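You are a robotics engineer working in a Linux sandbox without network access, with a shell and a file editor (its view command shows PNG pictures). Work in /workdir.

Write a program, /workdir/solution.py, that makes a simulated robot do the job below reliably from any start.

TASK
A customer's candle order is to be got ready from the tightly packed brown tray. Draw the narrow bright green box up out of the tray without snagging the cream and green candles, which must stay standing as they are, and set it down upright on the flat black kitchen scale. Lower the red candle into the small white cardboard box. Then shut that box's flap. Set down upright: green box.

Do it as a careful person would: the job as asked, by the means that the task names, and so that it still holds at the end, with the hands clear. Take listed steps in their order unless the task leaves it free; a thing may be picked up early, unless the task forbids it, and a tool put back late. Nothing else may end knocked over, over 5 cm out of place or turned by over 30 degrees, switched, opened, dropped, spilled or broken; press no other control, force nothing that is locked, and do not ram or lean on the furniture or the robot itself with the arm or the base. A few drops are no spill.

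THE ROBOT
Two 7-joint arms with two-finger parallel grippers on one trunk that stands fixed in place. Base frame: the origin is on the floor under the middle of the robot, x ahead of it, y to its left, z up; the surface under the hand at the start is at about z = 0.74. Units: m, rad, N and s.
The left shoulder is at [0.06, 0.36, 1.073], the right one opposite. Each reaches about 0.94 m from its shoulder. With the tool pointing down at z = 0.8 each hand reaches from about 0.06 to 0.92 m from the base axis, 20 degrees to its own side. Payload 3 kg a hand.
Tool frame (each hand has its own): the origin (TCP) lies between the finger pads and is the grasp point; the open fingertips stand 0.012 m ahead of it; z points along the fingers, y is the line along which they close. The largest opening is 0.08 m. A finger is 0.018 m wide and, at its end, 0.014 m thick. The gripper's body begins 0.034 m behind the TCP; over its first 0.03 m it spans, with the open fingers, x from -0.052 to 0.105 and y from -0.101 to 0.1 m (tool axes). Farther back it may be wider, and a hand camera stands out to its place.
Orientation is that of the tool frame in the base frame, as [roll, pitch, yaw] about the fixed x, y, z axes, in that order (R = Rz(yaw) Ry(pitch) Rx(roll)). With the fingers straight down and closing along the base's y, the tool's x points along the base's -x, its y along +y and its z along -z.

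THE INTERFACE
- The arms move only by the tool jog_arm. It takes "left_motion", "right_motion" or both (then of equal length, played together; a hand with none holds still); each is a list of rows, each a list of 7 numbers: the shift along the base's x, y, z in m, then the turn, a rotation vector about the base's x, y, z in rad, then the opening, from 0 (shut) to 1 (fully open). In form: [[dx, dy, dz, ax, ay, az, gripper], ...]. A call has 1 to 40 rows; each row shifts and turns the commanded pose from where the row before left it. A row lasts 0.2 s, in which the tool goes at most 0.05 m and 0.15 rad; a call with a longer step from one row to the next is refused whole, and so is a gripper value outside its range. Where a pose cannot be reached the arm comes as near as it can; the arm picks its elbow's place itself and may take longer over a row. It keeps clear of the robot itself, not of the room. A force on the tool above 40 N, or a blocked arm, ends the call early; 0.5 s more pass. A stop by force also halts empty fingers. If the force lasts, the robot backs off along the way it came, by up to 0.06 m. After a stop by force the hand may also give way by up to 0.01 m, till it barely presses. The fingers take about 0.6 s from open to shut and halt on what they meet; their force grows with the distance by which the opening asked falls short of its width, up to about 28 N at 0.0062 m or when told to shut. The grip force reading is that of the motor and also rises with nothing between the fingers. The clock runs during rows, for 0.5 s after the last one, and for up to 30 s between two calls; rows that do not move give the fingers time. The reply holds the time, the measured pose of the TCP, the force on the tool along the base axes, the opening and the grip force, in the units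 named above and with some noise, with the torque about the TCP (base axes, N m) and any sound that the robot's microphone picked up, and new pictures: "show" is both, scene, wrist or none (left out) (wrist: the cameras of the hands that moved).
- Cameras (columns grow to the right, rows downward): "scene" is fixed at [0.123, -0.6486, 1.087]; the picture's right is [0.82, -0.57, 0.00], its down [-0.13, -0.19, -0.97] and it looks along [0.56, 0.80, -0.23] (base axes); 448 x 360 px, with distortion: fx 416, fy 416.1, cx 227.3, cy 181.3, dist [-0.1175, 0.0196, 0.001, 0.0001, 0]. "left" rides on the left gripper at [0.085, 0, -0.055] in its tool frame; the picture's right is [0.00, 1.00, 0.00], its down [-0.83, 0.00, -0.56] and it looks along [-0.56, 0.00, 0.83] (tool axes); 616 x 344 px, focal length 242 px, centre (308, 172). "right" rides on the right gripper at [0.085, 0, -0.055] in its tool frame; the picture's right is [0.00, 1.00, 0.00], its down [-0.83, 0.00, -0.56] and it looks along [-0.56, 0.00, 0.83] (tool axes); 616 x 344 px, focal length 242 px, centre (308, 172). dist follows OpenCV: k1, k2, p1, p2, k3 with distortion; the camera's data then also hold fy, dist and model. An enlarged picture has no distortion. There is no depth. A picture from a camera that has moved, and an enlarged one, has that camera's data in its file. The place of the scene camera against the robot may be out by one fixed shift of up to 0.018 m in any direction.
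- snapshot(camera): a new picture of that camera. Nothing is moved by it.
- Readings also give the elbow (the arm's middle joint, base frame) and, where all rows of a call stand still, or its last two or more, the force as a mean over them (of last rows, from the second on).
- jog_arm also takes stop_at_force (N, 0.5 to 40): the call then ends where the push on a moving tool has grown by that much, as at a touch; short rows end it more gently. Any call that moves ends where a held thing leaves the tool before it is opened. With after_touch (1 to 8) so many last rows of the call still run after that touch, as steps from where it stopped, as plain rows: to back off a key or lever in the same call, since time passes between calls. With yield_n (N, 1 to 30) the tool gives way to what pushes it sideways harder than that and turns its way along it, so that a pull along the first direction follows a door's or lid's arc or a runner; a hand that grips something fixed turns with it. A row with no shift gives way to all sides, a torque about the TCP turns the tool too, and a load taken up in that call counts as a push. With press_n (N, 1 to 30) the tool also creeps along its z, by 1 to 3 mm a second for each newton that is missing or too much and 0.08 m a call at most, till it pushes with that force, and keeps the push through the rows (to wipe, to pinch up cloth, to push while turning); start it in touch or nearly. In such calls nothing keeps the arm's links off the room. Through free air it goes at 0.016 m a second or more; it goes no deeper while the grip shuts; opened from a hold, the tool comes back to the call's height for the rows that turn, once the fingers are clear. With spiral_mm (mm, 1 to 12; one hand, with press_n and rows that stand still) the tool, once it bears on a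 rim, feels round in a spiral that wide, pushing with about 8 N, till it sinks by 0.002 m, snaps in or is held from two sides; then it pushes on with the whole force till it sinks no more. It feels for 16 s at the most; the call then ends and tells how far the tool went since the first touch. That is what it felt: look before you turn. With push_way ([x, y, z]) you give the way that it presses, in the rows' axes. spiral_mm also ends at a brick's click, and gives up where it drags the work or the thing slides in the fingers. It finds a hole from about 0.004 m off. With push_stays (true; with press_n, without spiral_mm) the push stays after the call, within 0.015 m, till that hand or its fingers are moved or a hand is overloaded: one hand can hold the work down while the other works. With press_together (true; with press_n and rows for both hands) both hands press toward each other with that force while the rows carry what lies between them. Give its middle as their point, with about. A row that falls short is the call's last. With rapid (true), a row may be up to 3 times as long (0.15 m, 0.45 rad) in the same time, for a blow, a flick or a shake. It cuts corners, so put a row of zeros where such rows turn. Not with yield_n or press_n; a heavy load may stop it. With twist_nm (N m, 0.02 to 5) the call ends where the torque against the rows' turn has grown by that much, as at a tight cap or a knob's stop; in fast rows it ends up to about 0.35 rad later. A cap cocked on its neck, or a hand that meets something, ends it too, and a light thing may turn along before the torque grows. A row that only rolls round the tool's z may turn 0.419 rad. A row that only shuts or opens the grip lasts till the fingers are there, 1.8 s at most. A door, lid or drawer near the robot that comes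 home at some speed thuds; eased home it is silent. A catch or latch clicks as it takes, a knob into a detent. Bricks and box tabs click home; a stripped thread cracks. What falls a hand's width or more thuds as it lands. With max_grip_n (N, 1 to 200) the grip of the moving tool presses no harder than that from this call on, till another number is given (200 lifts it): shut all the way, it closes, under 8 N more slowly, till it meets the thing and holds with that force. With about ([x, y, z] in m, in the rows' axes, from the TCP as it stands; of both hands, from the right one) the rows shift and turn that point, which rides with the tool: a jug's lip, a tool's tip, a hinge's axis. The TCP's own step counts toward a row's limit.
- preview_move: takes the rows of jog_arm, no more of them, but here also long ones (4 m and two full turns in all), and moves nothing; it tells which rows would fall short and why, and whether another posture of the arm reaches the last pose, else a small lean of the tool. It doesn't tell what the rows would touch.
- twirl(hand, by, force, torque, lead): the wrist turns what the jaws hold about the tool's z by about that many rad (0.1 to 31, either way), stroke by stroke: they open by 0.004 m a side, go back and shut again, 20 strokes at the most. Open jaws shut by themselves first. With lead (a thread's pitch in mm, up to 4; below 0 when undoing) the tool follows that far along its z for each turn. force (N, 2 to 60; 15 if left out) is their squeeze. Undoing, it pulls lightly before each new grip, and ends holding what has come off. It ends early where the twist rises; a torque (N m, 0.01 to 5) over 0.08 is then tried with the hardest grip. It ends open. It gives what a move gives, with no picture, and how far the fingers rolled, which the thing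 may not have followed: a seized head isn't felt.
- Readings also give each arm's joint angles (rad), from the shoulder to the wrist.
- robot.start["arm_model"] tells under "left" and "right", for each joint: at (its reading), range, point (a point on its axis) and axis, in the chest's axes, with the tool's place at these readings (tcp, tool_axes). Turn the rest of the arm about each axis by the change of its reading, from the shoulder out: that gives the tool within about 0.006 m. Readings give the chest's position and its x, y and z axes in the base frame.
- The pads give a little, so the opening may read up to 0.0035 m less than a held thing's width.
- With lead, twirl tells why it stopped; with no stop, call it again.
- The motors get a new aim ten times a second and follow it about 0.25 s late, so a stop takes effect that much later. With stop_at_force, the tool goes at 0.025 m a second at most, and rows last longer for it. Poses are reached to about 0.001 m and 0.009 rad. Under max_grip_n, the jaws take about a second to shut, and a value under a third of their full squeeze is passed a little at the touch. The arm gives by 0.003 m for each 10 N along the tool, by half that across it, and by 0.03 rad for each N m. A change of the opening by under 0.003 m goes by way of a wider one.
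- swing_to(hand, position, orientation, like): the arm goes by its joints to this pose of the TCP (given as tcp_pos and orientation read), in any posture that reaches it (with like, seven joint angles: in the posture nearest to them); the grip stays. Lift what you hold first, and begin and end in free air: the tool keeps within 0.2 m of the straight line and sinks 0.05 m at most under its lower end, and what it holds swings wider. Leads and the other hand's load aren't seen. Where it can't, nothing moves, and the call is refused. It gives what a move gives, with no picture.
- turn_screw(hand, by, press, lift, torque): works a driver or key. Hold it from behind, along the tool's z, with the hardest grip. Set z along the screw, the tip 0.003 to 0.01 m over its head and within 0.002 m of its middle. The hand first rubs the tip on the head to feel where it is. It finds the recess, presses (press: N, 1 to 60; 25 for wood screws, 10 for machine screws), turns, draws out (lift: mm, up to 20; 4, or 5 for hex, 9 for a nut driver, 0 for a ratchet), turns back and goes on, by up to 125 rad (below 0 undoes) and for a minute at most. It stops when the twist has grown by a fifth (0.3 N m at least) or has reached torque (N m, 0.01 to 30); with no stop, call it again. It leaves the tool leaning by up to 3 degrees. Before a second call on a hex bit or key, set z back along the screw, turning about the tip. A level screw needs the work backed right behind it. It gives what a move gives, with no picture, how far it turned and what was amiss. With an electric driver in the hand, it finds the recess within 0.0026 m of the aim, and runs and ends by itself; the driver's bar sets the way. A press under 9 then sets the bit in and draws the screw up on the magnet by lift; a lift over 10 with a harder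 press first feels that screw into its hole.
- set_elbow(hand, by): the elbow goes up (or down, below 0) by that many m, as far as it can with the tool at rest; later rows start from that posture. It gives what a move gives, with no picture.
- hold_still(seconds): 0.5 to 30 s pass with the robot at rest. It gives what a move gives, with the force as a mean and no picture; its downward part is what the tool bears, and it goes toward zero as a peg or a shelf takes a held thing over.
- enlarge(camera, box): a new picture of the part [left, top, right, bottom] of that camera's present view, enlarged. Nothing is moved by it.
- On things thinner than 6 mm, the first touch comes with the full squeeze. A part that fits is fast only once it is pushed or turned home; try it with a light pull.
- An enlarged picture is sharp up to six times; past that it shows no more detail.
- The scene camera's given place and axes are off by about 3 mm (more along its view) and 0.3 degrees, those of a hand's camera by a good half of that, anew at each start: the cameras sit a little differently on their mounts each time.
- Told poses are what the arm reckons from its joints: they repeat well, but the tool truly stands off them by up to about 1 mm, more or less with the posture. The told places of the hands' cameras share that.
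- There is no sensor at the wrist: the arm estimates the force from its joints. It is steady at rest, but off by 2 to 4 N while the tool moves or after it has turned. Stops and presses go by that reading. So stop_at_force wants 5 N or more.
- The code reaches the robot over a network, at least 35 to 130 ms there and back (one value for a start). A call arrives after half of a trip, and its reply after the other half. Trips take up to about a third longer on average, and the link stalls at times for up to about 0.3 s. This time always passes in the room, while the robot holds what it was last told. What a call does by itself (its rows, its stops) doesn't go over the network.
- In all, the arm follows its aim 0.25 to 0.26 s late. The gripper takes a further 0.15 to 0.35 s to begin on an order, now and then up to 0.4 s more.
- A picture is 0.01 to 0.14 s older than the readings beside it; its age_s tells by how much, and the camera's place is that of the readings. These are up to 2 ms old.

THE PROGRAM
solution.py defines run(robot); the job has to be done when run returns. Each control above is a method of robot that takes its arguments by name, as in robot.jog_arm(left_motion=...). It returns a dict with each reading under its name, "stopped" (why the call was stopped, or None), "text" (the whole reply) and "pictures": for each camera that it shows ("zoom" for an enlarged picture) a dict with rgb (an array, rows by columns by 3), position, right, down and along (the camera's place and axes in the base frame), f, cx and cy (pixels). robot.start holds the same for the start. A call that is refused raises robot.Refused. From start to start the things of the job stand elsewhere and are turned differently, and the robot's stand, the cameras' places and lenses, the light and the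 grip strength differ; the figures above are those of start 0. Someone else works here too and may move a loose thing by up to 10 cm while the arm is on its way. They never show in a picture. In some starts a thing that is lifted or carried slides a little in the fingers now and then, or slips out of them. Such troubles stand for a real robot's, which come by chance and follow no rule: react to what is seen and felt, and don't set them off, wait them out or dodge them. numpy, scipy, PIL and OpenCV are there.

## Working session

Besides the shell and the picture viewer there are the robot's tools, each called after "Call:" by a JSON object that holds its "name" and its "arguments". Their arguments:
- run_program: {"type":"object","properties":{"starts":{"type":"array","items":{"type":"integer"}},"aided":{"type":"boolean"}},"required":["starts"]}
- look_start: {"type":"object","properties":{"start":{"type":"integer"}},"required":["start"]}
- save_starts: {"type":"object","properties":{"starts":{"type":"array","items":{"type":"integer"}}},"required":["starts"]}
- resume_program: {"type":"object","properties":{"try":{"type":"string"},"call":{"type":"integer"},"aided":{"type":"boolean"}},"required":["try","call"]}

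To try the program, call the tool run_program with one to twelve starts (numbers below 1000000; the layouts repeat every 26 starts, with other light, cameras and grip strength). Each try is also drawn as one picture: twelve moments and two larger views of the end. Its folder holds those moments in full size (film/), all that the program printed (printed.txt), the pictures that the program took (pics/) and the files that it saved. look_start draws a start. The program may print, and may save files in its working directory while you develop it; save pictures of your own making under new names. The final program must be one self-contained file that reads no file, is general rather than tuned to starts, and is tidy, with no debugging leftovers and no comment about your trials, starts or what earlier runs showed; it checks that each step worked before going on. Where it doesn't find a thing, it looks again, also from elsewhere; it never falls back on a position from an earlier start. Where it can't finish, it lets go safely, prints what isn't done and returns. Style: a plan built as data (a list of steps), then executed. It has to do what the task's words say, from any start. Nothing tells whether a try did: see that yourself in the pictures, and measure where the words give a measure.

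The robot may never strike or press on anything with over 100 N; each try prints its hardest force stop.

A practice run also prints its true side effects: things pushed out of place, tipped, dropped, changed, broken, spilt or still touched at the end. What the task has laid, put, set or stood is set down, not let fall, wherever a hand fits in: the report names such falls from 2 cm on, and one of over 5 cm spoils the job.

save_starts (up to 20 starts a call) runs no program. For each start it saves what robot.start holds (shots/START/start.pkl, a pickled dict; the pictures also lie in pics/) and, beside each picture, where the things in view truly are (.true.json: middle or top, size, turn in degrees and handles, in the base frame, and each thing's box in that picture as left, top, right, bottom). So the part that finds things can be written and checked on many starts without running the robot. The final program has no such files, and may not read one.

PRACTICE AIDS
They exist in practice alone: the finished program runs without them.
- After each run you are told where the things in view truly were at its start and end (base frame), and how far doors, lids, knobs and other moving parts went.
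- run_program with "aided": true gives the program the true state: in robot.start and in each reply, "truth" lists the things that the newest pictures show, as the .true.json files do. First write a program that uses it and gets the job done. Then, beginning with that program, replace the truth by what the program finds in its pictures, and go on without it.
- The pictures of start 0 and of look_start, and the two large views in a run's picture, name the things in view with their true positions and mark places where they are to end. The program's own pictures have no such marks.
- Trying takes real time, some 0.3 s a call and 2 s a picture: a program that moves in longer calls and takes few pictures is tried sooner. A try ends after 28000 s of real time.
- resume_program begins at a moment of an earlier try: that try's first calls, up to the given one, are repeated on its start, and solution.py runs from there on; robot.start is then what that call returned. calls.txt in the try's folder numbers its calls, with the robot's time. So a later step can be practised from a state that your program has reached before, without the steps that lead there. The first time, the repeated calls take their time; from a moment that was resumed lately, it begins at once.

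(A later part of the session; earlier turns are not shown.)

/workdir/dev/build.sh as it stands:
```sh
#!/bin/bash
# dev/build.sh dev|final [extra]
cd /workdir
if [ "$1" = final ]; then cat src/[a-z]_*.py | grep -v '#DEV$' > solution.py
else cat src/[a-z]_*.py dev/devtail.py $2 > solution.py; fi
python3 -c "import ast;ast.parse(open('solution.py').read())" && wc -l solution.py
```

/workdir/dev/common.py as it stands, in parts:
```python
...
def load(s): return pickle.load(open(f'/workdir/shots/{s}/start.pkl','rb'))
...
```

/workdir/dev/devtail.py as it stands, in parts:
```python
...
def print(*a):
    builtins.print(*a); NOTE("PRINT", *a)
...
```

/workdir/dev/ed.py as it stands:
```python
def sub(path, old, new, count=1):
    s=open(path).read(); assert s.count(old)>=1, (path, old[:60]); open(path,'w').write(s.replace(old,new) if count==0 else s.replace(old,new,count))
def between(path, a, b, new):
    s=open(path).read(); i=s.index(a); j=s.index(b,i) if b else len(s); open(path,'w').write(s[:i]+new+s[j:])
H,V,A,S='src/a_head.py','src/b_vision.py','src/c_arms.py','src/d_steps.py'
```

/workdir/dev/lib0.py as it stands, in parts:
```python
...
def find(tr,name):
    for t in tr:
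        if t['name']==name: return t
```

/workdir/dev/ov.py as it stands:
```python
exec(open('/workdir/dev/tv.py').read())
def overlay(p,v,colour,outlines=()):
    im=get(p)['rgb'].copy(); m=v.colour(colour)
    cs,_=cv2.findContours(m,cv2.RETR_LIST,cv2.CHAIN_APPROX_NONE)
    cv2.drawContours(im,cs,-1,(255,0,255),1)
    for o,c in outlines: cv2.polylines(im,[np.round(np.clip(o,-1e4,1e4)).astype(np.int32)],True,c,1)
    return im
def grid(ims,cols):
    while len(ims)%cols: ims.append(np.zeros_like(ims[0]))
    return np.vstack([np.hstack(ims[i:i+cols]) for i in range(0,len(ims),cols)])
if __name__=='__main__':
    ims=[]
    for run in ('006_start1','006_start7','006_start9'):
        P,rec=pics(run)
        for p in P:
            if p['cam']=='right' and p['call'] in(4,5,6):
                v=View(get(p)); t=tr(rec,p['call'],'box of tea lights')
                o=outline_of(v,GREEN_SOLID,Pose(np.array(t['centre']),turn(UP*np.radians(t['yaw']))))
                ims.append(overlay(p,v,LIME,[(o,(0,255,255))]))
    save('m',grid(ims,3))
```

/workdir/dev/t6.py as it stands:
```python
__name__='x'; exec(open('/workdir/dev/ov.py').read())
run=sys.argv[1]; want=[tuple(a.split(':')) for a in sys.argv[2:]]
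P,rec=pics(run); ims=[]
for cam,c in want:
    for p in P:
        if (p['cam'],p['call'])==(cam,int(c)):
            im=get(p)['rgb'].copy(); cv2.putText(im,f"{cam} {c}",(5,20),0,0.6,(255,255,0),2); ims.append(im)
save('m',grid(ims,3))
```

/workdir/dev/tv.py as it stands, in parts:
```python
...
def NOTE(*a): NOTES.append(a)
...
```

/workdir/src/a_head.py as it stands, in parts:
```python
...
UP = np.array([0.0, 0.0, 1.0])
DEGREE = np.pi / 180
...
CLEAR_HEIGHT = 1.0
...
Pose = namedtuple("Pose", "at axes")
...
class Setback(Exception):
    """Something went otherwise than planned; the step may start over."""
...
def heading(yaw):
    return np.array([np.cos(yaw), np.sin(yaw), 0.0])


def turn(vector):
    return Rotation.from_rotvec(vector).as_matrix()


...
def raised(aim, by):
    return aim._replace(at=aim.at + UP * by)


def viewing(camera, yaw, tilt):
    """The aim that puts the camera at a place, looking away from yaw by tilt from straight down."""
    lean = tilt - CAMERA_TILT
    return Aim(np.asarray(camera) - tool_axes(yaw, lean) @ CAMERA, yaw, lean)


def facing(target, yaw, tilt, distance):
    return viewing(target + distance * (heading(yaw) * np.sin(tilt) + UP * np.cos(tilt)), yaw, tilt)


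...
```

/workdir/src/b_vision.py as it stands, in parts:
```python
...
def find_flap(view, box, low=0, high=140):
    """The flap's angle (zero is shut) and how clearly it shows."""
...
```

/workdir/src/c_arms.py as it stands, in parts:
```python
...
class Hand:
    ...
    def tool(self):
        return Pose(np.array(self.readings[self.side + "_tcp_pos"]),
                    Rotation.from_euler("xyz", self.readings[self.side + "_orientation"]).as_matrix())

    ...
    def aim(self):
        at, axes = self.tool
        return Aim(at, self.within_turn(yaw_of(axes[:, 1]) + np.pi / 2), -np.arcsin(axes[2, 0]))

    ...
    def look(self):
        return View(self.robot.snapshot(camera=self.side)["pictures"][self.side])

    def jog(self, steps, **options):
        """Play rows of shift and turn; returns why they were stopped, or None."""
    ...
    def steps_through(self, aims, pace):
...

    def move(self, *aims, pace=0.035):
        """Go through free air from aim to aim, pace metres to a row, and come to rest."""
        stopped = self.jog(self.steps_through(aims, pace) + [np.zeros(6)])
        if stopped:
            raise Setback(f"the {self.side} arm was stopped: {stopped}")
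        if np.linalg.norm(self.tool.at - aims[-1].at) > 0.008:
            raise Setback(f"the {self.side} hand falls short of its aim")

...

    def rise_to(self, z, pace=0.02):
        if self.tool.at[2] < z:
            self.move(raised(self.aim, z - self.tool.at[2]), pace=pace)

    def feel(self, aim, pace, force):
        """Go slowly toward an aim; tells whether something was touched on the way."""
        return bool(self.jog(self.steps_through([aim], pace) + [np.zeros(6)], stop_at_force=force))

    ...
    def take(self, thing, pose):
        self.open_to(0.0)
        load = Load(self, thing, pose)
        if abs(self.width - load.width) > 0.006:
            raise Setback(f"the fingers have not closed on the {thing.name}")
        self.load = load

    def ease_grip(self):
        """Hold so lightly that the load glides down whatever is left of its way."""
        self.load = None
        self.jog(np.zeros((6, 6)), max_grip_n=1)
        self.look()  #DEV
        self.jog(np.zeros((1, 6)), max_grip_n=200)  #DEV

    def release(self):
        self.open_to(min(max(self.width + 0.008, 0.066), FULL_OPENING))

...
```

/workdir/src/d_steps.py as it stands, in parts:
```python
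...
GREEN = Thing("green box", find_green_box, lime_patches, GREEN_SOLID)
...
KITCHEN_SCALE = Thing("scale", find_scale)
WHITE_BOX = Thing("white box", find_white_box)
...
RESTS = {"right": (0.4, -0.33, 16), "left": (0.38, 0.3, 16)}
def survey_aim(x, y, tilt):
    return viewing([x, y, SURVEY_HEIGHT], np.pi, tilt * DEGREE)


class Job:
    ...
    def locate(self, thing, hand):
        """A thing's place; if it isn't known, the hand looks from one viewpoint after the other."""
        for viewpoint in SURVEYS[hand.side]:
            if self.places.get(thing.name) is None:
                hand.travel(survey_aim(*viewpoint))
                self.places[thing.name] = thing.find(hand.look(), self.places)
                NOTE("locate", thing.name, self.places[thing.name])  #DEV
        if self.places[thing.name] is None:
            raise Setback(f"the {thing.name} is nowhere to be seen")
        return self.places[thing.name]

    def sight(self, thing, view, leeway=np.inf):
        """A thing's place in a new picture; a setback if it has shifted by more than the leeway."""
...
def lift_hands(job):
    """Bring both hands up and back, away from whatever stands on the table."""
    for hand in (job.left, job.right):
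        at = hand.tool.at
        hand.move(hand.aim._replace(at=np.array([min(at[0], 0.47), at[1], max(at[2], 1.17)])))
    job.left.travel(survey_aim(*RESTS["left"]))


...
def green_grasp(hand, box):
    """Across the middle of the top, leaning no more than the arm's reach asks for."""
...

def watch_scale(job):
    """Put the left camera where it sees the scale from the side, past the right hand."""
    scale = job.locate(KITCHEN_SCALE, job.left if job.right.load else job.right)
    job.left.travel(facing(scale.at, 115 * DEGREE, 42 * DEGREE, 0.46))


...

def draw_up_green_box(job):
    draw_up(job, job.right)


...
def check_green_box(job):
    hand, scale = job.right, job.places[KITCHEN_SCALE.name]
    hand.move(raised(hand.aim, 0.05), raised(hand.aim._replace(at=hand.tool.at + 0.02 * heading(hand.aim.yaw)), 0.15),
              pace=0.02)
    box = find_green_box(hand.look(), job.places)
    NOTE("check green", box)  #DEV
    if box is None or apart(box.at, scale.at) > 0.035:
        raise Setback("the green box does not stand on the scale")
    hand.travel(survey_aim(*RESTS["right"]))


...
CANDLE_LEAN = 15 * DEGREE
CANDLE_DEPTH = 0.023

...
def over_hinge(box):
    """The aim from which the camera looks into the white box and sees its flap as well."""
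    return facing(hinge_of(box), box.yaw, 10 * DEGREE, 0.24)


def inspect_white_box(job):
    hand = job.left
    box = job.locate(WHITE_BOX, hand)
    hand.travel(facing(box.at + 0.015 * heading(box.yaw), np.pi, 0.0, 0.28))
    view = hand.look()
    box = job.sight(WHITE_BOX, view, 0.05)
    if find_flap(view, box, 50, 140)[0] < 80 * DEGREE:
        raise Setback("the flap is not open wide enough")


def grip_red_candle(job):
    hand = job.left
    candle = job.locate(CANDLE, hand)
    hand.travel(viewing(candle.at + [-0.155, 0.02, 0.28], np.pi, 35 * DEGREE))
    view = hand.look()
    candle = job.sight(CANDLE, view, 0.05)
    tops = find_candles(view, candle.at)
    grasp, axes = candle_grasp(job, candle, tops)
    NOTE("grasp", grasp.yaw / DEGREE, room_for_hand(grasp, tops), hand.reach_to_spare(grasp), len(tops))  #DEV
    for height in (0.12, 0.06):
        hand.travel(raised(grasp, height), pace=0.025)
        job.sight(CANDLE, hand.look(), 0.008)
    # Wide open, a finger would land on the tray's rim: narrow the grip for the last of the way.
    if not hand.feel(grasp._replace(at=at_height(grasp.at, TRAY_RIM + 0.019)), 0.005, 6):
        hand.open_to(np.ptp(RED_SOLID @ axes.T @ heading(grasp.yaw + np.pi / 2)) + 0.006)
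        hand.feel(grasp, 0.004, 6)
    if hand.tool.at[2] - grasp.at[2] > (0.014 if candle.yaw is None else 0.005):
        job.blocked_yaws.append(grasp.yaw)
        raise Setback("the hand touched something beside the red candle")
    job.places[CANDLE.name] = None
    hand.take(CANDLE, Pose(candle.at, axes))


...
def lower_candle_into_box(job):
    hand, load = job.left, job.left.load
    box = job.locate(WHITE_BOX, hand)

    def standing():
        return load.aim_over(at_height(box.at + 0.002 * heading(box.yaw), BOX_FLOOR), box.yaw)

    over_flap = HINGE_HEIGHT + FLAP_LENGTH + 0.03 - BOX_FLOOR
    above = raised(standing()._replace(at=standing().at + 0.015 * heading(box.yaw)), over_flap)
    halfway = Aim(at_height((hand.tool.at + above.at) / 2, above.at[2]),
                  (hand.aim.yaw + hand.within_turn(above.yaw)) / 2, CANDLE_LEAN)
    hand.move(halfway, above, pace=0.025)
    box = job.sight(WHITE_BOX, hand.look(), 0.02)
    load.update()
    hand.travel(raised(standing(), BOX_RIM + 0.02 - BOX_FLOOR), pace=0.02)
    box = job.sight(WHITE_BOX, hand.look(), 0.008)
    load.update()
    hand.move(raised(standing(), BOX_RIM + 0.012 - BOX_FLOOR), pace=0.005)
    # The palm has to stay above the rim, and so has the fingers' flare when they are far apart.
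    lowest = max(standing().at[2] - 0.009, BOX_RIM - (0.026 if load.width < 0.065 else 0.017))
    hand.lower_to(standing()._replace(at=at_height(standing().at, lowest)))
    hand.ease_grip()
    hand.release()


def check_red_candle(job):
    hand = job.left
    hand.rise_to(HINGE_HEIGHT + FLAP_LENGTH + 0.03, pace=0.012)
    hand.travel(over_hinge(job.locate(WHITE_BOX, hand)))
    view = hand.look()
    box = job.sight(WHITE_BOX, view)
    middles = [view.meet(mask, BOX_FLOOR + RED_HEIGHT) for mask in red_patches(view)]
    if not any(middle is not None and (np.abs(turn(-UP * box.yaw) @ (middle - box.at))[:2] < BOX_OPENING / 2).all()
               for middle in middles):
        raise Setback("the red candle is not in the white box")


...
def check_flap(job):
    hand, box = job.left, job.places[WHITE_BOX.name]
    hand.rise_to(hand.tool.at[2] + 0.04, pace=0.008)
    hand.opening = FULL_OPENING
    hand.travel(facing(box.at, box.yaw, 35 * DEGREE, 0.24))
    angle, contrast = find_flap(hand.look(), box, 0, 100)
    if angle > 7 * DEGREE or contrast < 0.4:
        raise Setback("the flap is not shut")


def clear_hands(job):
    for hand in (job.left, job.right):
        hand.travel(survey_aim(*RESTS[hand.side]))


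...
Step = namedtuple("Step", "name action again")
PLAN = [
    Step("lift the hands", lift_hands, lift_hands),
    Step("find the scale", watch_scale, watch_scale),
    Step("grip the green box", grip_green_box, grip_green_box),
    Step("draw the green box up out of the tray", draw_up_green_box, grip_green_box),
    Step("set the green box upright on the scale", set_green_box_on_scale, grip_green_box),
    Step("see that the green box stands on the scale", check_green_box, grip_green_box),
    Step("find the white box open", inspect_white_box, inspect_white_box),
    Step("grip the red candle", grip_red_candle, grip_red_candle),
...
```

Call:
{"name": "resume_program", "arguments": {"try": "runs/009_start36", "call": 60, "aided": true}}

```text
start 36: the program ran to its end; ended at 107 s after 20 calls; force stops 0; side effects: pillar candle is still touched; picture: runs/010_start36/film.png
truly, at the start (base frame, m): box of tea lights middle [0.76, -0.09, 0.826], turned -90.0 degrees; kitchen scale middle [0.53, -0.2, 0.749], turned 0.0 degrees; red pillar candle middle [0.76, 0.035, 0.779], turned -90.0 degrees; small white box inside top [0.495, 0.115, 0.743], turned -82.0 degrees; small white box front flap middle [0.45, 0.109, 0.864], turned to 92.0 degrees (shut 0.0, open 150.0); cream pillar candle middle [0.669, -0.016, 0.789], turned -160.0 degrees; cream pillar candle middle [0.828, -0.04, 0.789], turned -90.0 degrees; sewing machine winder spindle middle [0.69, 0.354, 1.046], turned to -0.0 degrees (shut 0.0, open 360.0); sewing machine stitch dial middle [0.637, 0.373, 0.98], turned to 0.0 degrees (shut 0.0, open 144.0); sewing machine bobbin winder middle [0.69, 0.362, 1.043], slid to 0.0 (shut 0.0, open 0.012); sewing machine hand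 wheel middle [0.715, 0.291, 0.98], turned to -0.0 degrees (shut 0.0, open 360.0); sewing machine reverse button middle [0.647, 0.331, 0.875], slid to -0.0 (shut 0.0, open 0.003); sewing machine start and stop button middle [0.644, 0.376, 0.875], slid to -0.0 (shut 0.0, open 0.003); small brown carton left flap middle [0.727, 0.275, 0.885], turned to 100.1 degrees (shut 0.0, open 150.0); sewing machine power switch middle [0.672, 0.295, 0.825], slid to 0.0 (shut 0.0, open 0.014); sewing machine middle [0.694, 0.496, 0.908], turned -86.0 degrees
truly, at the end (base frame, m): box of tea lights middle [0.538, -0.203, 0.84], turned -91.0 degrees; kitchen scale middle [0.53, -0.2, 0.749], turned 0.0 degrees; red pillar candle middle [0.504, 0.117, 0.792], turned 108.0 degrees; small white box front flap middle [0.448, 0.108, 0.863], turned to 104.9 degrees (shut 0.0, open 150.0); cream pillar candle middle [0.669, -0.016, 0.789], turned -160.0 degrees; cream pillar candle middle [0.828, -0.04, 0.789], turned -90.0 degrees; small white box middle [0.5, 0.115, 0.782], turned -82.0 degrees; flat packet middle [0.512, -0.015, 0.749], turned -81.0 degrees; sewing machine cord middle [0.486, 0.264, 0.662]; sewing machine power switch middle [0.672, 0.295, 0.825], slid to 0.0 (shut 0.0, open 0.014); small brown carton middle [0.732, 0.211, 0.79], turned -86.0 degrees; small brown carton left flap middle [0.727, 0.275, 0.885], turned to 100.1 degrees (shut 0.0, open 150.0); cream pillar candle middle [0.692, -0.107, 0.789], turned -90.0 degrees; sewing machine hand wheel middle [0.715, 0.291, 0.98], turned to -0.0 degrees (shut 0.0, open 360.0); candle box middle [0.76, -0.08, 0.765], turned -90.0 degrees; green pillar candle middle [0.692, -0.174, 0.799], turned -90.0 degrees
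truly, parts that move: small white box front flap turns from 0 (shut) to 150 (open) degrees: 92 at the start, 92 to 104.9 on the way, 104.9 at the end; sewing machine winder spindle turns from 0 (shut) to 360 (open) degrees: -0 at the start, -0 to -0 on the way, -0 at the end; sewing machine stitch dial turns from 0 (shut) to 144 (open) degrees: 0 at the start, 0 to 0 on the way, 0 at the end; sewing machine bobbin winder slides from 0 (shut) to 12 (open) mm: 0 at the start, 0 to 0 on the way, 0 at the end; sewing machine hand wheel turns from 0 (shut) to 360 (open) degrees: -0 at the start, -0 to -0 on the way, -0 at the end; sewing machine reverse button slides from 0 (shut) to 3 (open) mm: -0 at the start, -0 to -0 on the way, -0 at the end; sewing machine start and stop button slides from 0 (shut) to 3 (open) mm: -0 at the start, -0 to -0 on the way, -0 at the end; small brown carton left flap turns from 0 (shut) to 150 (open) degrees: 100.1 at the start, 100.1 to 100.1 on the way, 100.1 at the end
touch True [0.4949 0.1159 0.795 ]
touch True [0.4948 0.1157 0.795 ]
touch 12 True [0.4963 0.1166 0.7947]
touch 9 True [0.499  0.1163 0.7928]
touch 6 True [0.5005 0.1166 0.7938]
```

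```bash
cd /workdir && cut -c1-260 runs/010_start36/log.txt | grep -v PRINT
```

```text
0 star 86.7    [('ea lights', ([0.538, -0.203, 0.84], -91.0, 0)), ('hen scale', ([0.53, -0.2, 0.749], 0.0, 0)), ('ar candle', ([0.496, 0.116, 0.788], 109.0, 0)), ('ront flap', ([0.45, 0.109, 0.864], 92.0)), ('white box', ([0.495, 0.115, 0.782], -82.0, 0))]
1 jog_ 89.0 l [0.4949, 0.1159, 0.795] w0.0589 F[-0.5, 1.2, 0.0] stopped in row 9 (left hand): the force on the tool changed by as much  [('ar candle', ([0.497, 0.116, 0.783], 109.0, 0))]
2 snap  left   
3 jog_ 90.5 l [0.4948, 0.1157, 0.795] w0.0589 F[-0.2, 0.7, -0.2] stopped in row 4 (left hand): the force on the tool changed by as much  [('ront flap', ([0.45, 0.108, 0.864], 92.0))]
4 snap  left   
5 jog_ 91.5 l [0.4943, 0.116, 0.8026] w0.0589 F[0.3, -0.1, -3.3]   [('ar candle', ([0.497, 0.116, 0.79], 109.0, 0))]
6 jog_ 92.4 l [0.496, 0.1158, 0.8032] w0.0589 F[-0.5, -0.2, -3.2]   [('ar candle', ([0.499, 0.116, 0.791], 109.0, 3))]
7 snap  left   
8 jog_ 95.2 l [0.4963, 0.1166, 0.7947] w0.0589 F[0.3, -0.1, -0.9] stopped in row 11 (left hand): the force on the tool changed by as muc  [('ar candle', ([0.499, 0.117, 0.783], 109.0, 3))]
9 snap  left   
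10 jog_ 96.2 l [0.496, 0.1157, 0.8026] w0.0589 F[0.0, -0.7, -0.9]   [('ar candle', ([0.499, 0.116, 0.79], 109.0, 3))]
11 jog_ 97.2 l [0.4986, 0.117, 0.8036] w0.0589 F[-0.2, -0.4, -0.9]   [('ar candle', ([0.502, 0.118, 0.791], 109.0, 6)), ('ront flap', ([0.451, 0.108, 0.864], 92.0)), ('white box', ([0.496, 0.115, 0.782], -82.0, 0))]
12 snap  left   
13 jog_ 100.5 l [0.499, 0.1163, 0.7928] w0.0589 F[1.8, 0.4, -0.3] stopped in row 14 (left hand): the force on the tool changed by as muc  [('ar candle', ([0.502, 0.117, 0.781], 108.0, 6)), ('ront flap', ([0.452, 0.108, 0.864], 92.0)), ('white box', ([0.496, 0.
14 snap  left   
15 jog_ 101.6 l [0.4981, 0.1159, 0.8029] w0.0589 F[1.3, 0.2, -2.7]   [('ar candle', ([0.502, 0.116, 0.791], 108.0, 6)), ('white box', ([0.496, 0.115, 0.782], -82.0, 0))]
16 jog_ 102.5 l [0.5005, 0.1172, 0.803] w0.0589 F[1.5, 0.5, -1.5]   [('ar candle', ([0.504, 0.118, 0.791], 108.0, 8)), ('ront flap', ([0.452, 0.108, 0.864], 93.6)), ('white box', ([0.499, 0.115, 0.783], -81.0, 1))]
17 snap  left   
18 jog_ 105.6 l [0.5005, 0.1166, 0.7938] w0.0589 F[-0.1, 0.3, -2.3] stopped in row 13 (left hand): the force on the tool changed by as muc  [('ar candle', ([0.504, 0.117, 0.782], 108.0, 8)), ('ront flap', ([0.448, 0.108, 0.863], 104.9)), ('white box', ([0.5, 0
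19 snap  left   
20 jog_ 106.6 l [0.5005, 0.1164, 0.8034] w0.0589 F[-1.4, 0.0, -2.2]   [('ar candle', ([0.504, 0.117, 0.792], 108.0, 8))]
```

```bash
cd /workdir && python3 - <<'EOF'
exec(open('dev/ed.py').read())
between(A,'    def ease_grip','    def release','')
sub(S,'    hand.ease_grip()\n','')
sub(S,'(0.026 if load.width','(0.029 if load.width')
sub(S,'CANDLE_DEPTH = 0.023','CANDLE_DEPTH = 0.022')
between(A,'    def move(self','    def rise_to','''    def move(self, *aims, pace=0.035, leeway=0.008):
        """Go through free air from aim to aim, pace metres to a row, and come to rest."""
        stopped = self.jog(self.steps_through(aims, pace) + [np.zeros(6)])
        if stopped:
            raise Setback(f"the {self.side} arm was stopped: {stopped}")
        NOTE("short", 1000 * np.linalg.norm(self.tool.at - aims[-1].at)) if np.linalg.norm(self.tool.at - aims[-1].at) > 0.003 else 0  #DEV
        if np.linalg.norm(self.tool.at - aims[-1].at) > leeway:
            raise Setback(f"the {self.side} hand falls short of its aim")

    def travel(self, aim, **manner):
        """Go to an aim; sideways only at the higher of the two levels, or above the things."""
        now = self.aim
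        level = min(max(now.at[2], aim.at[2]), CLEAR_HEIGHT)
        self.move(*(raised(end, max(level - end.at[2], 0.0)) for end in (now, aim)), aim, **manner)

    def go_near(self, aim):
        """Travel to a place for looking or waiting, which need not be reached exactly."""
        self.travel(aim, leeway=0.1)

    def look_from(self, aim):
        self.go_near(aim)
        return self.look()

''')
sub(S,'''                hand.travel(survey_aim(*viewpoint))
                self.places[thing.name] = thing.find(hand.look(), self.places)''','''                self.places[thing.name] = thing.find(hand.look_from(survey_aim(*viewpoint)), self.places)''')
sub(S,'job.left.travel(survey_aim(*RESTS["left"]))','job.left.go_near(survey_aim(*RESTS["left"]))')
sub(S,'hand.travel(survey_aim(*RESTS["right"]))','hand.go_near(survey_aim(*RESTS["right"]))')
sub(S,'hand.travel(survey_aim(*RESTS[hand.side]))','hand.go_near(survey_aim(*RESTS[hand.side]))')
between(S,'def watch_scale','def draw_up_green_box','''def sight_green_box(job, height, back, leeway):
    hand = job.right
    grasp = green_grasp(hand, job.locate(GREEN, hand))
    hand.travel(raised(grasp._replace(at=grasp.at + back * heading(grasp.yaw)), height))
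    return job.sight(GREEN, hand.look(), leeway)


def go_over_green_box(job):
    job.locate(KITCHEN_SCALE, job.right)
    sight_green_box(job, 0.14, 0.02, np.inf)


def watch_scale(job):
    """Put the left camera where it sees the scale from the side, past the right hand."""
    job.left.go_near(facing(job.locate(KITCHEN_SCALE, job.left).at, 115 * DEGREE, 42 * DEGREE, 0.46))


def grip_green_box(job):
    hand = job.right
    sight_green_box(job, 0.09, 0.01, 0.015)
    box = sight_green_box(job, 0.045, 0.0, 0.008)
    if hand.feel(green_grasp(hand, box), 0.005, 8):
        raise Setback("the fingers touched something beside the green box")
    job.places[GREEN.name] = None
    hand.take(GREEN, Pose(box.at, turn(UP * hand.aim.yaw)))


''')
sub(S,'''    hand.travel(facing(box.at + 0.015 * heading(box.yaw), np.pi, 0.0, 0.28))
    view = hand.look()
''','''    view = hand.look_from(facing(box.at + 0.015 * heading(box.yaw), np.pi, 0.0, 0.28))
''')
sub(S,'''    hand.travel(viewing(candle.at + [-0.155, 0.02, 0.28], np.pi, 35 * DEGREE))
    view = hand.look()
''','''    view = hand.look_from(viewing(candle.at + [-0.155, 0.02, 0.28], np.pi, 35 * DEGREE))
''')
sub(S,'''    hand.travel(over_hinge(job.locate(WHITE_BOX, hand)))
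    view = hand.look()
''','''    view = hand.look_from(over_hinge(job.locate(WHITE_BOX, hand)))
''',0)
sub(S,'''    hand.travel(facing(box.at, box.yaw, 35 * DEGREE, 0.24))
    angle, contrast = find_flap(hand.look(), box, 0, 100)''','''    angle, contrast = find_flap(hand.look_from(facing(box.at, box.yaw, 35 * DEGREE, 0.24)), box, 0, 100)''')
between(S,'    Step("find the scale"','    Step("find the white box open"','''    Step("find the scale and the green box", go_over_green_box, go_over_green_box),
    Step("keep the scale in view", watch_scale, watch_scale),
    Step("grip the green box", grip_green_box, go_over_green_box),
    Step("draw the green box up out of the tray", draw_up_green_box, go_over_green_box),
    Step("set the green box upright on the scale", set_green_box_on_scale, go_over_green_box),
    Step("see that the green box stands on the scale", check_green_box, go_over_green_box),
''')
EOF
cat > /tmp/from.py <<'EOF'
PLAN[:] = PLAN[[s.action for s in PLAN].index(inspect_white_box):]
EOF
dev/build.sh dev /tmp/from.py
```

```text
1029 solution.py
```

Call:
{"name": "resume_program", "arguments": {"try": "runs/008_start11", "call": 56, "aided": true}}

```text
start 11: the program ran to its end; ended at 133 s after 33 calls; force stops 0; side effects: pillar candle was dropped, not set down; picture: runs/011_start11/film.png
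truly, at the start (base frame, m): box of tea lights middle [0.81, -0.04, 0.826], turned -90.0 degrees; kitchen scale middle [0.58, -0.15, 0.749], turned 0.0 degrees; red pillar candle middle [0.81, 0.085, 0.779], turned -90.0 degrees; small white box inside top [0.545, 0.165, 0.743], turned -82.0 degrees; small white box front flap middle [0.5, 0.159, 0.864], turned to 92.0 degrees (shut 0.0, open 150.0); cream pillar candle middle [0.716, 0.032, 0.789], turned -152.0 degrees; cream pillar candle middle [0.9, 0.04, 0.789], turned -134.0 degrees; computer tower power button middle [0.567, -0.666, 0.92], slid to -0.0 (shut 0.0, open 0.003); sewing machine winder spindle middle [0.74, 0.404, 1.046], turned to -0.0 degrees (shut 0.0, open 360.0); sewing machine bobbin winder middle [0.74, 0.412, 1.043], slid to 0.0 (shut 0.0, open 0.012); sewing machine hand wheel middle [0.765, 0.341, 0.98], turned to -0.0 degrees (shut 0.0, open 360.0); sewing machine reverse button middle [0.697, 0.381, 0.875], slid to -0.0 (shut 0.0, open 0.003); sewing machine start and stop button middle [0.694, 0.426, 0.875], slid to -0.0 (shut 0.0, open 0.003); small brown carton left flap middle [0.777, 0.325, 0.885], turned to 100.1 degrees (shut 0.0, open 150.0); sewing machine power switch middle [0.722, 0.345, 0.825], slid to 0.0 (shut 0.0, open 0.014); small white box middle [0.545, 0.165, 0.782], turned -82.0 degrees
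truly, at the end (base frame, m): box of tea lights middle [0.589, -0.148, 0.84], turned -92.0 degrees; kitchen scale middle [0.58, -0.15, 0.749], turned 0.0 degrees; red pillar candle middle [0.855, 0.097, 0.774], turned 3.0 degrees; small white box front flap middle [0.5, 0.159, 0.864], turned to 92.0 degrees (shut 0.0, open 150.0); cream pillar candle middle [0.714, 0.012, 0.789], turned -154.0 degrees; cream pillar candle middle [0.9, 0.04, 0.789], turned -134.0 degrees; sewing machine hand wheel middle [0.765, 0.341, 0.98], turned to -0.0 degrees (shut 0.0, open 360.0); small brown carton left flap middle [0.777, 0.325, 0.885], turned to 100.1 degrees (shut 0.0, open 150.0); cream pillar candle middle [0.878, -0.057, 0.789], turned -90.0 degrees; small brown carton middle [0.782, 0.261, 0.79], turned -86.0 degrees; cream pillar candle middle [0.742, -0.057, 0.789], turned -90.0 degrees; candle box middle [0.81, -0.03, 0.765], turned -90.0 degrees; green pillar candle middle [0.878, -0.124, 0.799], turned -90.0 degrees; green pillar candle middle [0.742, -0.124, 0.799], turned -90.0 degrees; sewing machine winder spindle middle [0.74, 0.404, 1.046], turned to -0.0 degrees (shut 0.0, open 360.0); sewing machine bobbin winder middle [0.74, 0.412, 1.043], slid to 0.0 (shut 0.0, open 0.012)
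truly, parts that move: small white box front flap turns from 0 (shut) to 150 (open) degrees: 92 at the start, 92 to 92 on the way, 92 at the end; computer tower power button slides from 0 (shut) to 3 (open) mm: -0 at the start, -0 to -0 on the way, -0 at the end; sewing machine winder spindle turns from 0 (shut) to 360 (open) degrees: -0 at the start, -0 to -0 on the way, -0 at the end; sewing machine bobbin winder slides from 0 (shut) to 12 (open) mm: 0 at the start, 0 to 0 on the way, 0 at the end; sewing machine hand wheel turns from 0 (shut) to 360 (open) degrees: -0 at the start, -0 to -0 on the way, -0 at the end; sewing machine reverse button slides from 0 (shut) to 3 (open) mm: -0 at the start, -0 to -0 on the way, -0 at the end; sewing machine start and stop button slides from 0 (shut) to 3 (open) mm: -0 at the start, -0 to -0 on the way, -0 at the end; small brown carton left flap turns from 0 (shut) to 150 (open) degrees: 100.1 at the start, 100.1 to 100.1 on the way, 100.1 at the end
grip the red candle: the hand touched something beside the red candle
grip the red candle: the left hand falls short of its aim
grip the red candle: the left hand falls short of its aim
grip the red candle: the left hand falls short of its aim
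grip the red candle: the left hand falls short of its aim
not done: grip the red candle; lift the red candle; lower the red candle into the white box; see that the red candle is in the white box; reach behind the flap; shut the flap; see that the flap is shut; take the hands clear
```

```bash
cd /workdir && cut -c1-200 runs/011_start11/log.txt | grep -v -E "solid|snap" | head -50; python3 dev/t6.py 011_start11 left:7 left:9 left:11
```

```text
0 star 80.5    [('ea lights', ([0.589, -0.148, 0.84], -92.0, 0)), ('hen scale', ([0.58, -0.15, 0.749], 0.0, 0)), ('ar candle', ([0.855, 0.097, 0.774], 3.0, 90)), ('ront flap', ([0.5, 0.159, 0.864], 92
    STEP find the white box open
1 jog_ 84.3 l [0.5973, 0.1399, 1.11] w0.0794 F[1.1, -1.1, -0.5]   
    rectangle 0.797
    flap 92.000 0.786
    flap 76.000 0.663
    locate white box (0.5458 0.1663 0.825 | 8.3)
3 jog_ 87.1 l [0.5998, 0.1691, 1.0116] w0.0794 F[2.4, -1.1, -0.5]   
    rectangle 0.804
    sight white box (0.5459 0.1658 0.825 | 8.3)
    flap 92.000 0.784
    STEP grip the red candle
5 jog_ 88.7 l [0.5965, 0.1393, 1.1102] w0.0794 F[1.9, -0.5, -0.8]   
    locate red candle (0.8571 0.1003 0.774 | -87.1)
7 jog_ 91.1 l [0.7882, 0.1203, 0.9999] w0.0794 F[1.1, 1.0, 0.2]   
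    sight red candle (0.8555 0.0989 0.774 | -86.9)
    grasp 183.060 -0.002 0.009 3
9 jog_ 93.7 l [0.8551, 0.0992, 0.9093] w0.0794 F[0.5, 0.0, -0.4]   
    sight red candle (0.8544 0.0985 0.774 | -86.6)
11 jog_ 95.5 l [0.8556, 0.099, 0.8495] w0.0794 F[1.0, -1.0, 0.3]   
    sight red candle (0.8544 0.0981 0.774 | -87.0)
13 jog_ 98.3 l [0.8559, 0.0985, 0.8085] w0.0794 F[0.4, -0.5, 0.3]   
14 jog_ 99.8 l [0.8554, 0.0991, 0.8089] w0.0755 F[0.2, -0.1, 0.6]   
15 jog_ 101.1 l [0.8551, 0.0991, 0.8043] w0.0755 F[-1.3, 0.6, 1.0] stopped in row 4 (left hand): the force on the tool changed by as much  
    PRINT grip the red candle: the hand touched something beside the red candle
16 jog_ 105.3 l [0.8556, 0.099, 0.999] w0.0755 F[-2.1, 0.5, -0.2]   
    STEP grip the red candle
17 jog_ 106.7 l [0.7857, 0.1177, 1.001] w0.0794 F[-0.1, -1.0, -0.9]   
    sight red candle (0.8551 0.0992 0.774 | -86.9)
    grasp 93.132 0.003 -0.019 4
19 jog_ 110.2 l [0.8421, 0.1033, 0.9994] w0.0794 F[-4.0, 2.8, -0.3]   
    short 101.327
    PRINT grip the red candle: the left hand falls short of its aim
20 jog_ 111.3 l [0.8416, 0.1038, 0.9998] w0.0794 F[-3.4, 1.3, 1.4]   
    STEP grip the red candle
21 jog_ 114.3 l [0.7871, 0.1187, 1.0003] w0.0794 F[0.4, -0.9, -0.2]   
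    sight red candle (0.8554 0.0989 0.774 | -86.8)
    grasp 93.215 0.003 -0.019 3
23 jog_ 118.0 l [0.8426, 0.1035, 0.9996] w0.0794 F[-4.4, 2.2, 0.1]   
    short 101.521
    PRINT grip the red candle: the left hand falls short of its aim
24 jog_ 118.8 l [0.8427, 0.1031, 0.9995] w0.0794 F[-3.1, 1.7, -0.9]   
    STEP grip the red candle
25 jog_ 121.8 l [0.7859, 0.1186, 1.0004] w0.0794 F[0.1, 1.2, -0.3]   
    sight red candle (0.8556 0.0988 0.774 | -86.9)
    grasp 93.055 0.003 -0.020 4
27 jog_ 124.8 l [0.8423, 0.1032, 0.9998] w0.0794 F[-2.8, 1.9, -0.2]   
    short 101.764
    PRINT grip the red candle: the left hand falls short of its aim
28 jog_ 125.6 l [0.8422, 0.1033, 1.0003] w0.0794 F[-3.5, 1.7, 0.3]   Traceback (most recent call last):
  File "/workdir/dev/t6.py", line 8, in <module>
    save('m',grid(ims,3))
             ~~~~^^^^^^^
  File "<string>", line 10, in grid
    return _nx.concatenate(arrs, 0, dtype=dtype, casting=casting)
           ~~~~~~~~~~~~~~~^^^^^^^^^^^^^^^^^^^^^^^^^^^^^^^^^^^^^^^
ValueError: need at least one array to concatenate
```

View /workdir/runs/011_start11/film.png

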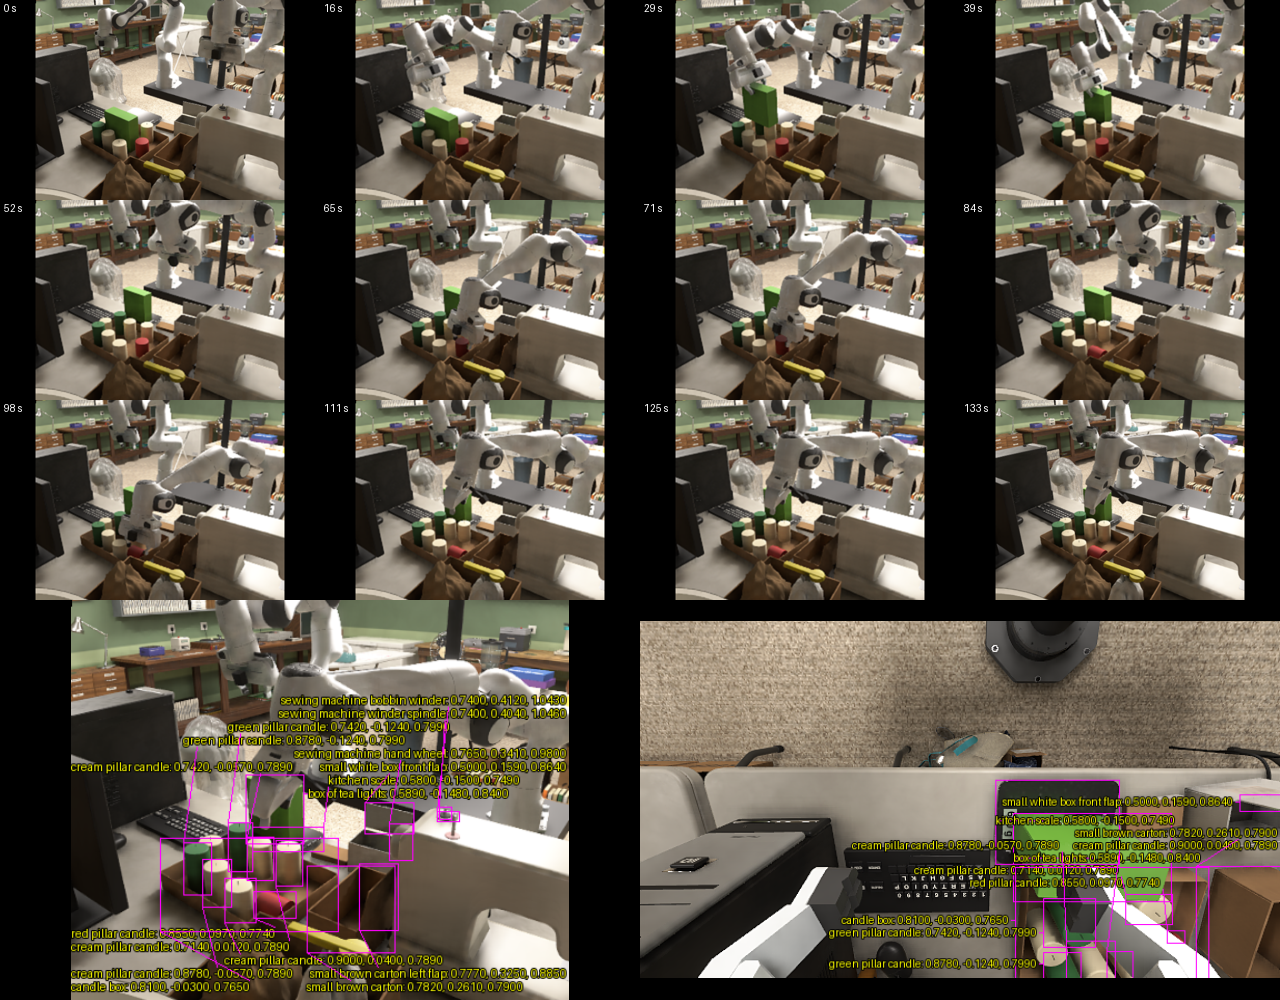

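```bash
cd /workdir && dev/build.sh dev && cat > dev/sumry.py <<'EOF'
import sys,glob,re
for d in sorted(glob.glob('/workdir/runs/%s_*'%sys.argv[1])):
    L=open(d+'/log.txt').read().split('\n')
    held=[l.split()[1:] for l in L if l.startswith('    held')]
    qual=[float(l.split()[1]) for l in L if l.startswith('    solid')]
    rect=[float(l.split()[1]) for l in L if l.startswith('    rectangle')]
    print(d[14:],'| held',' '.join('%.0f'%float(b) for a,b in held),'minfit %.2f'%min([float(a) for a,b in held] or [0]),'| solid %.2f rect %.2f'%(min(qual or [0]),min(rect or [0])),'|',' ; '.join(l.strip() for l in L if re.match(r'    (touch|short|flap touch|grasp)',l)), '| flap', [l.split()[1:] for l in L if re.match(r'    flap \d',l)][-1:])
EOF
```

```text
1028 solution.py
```

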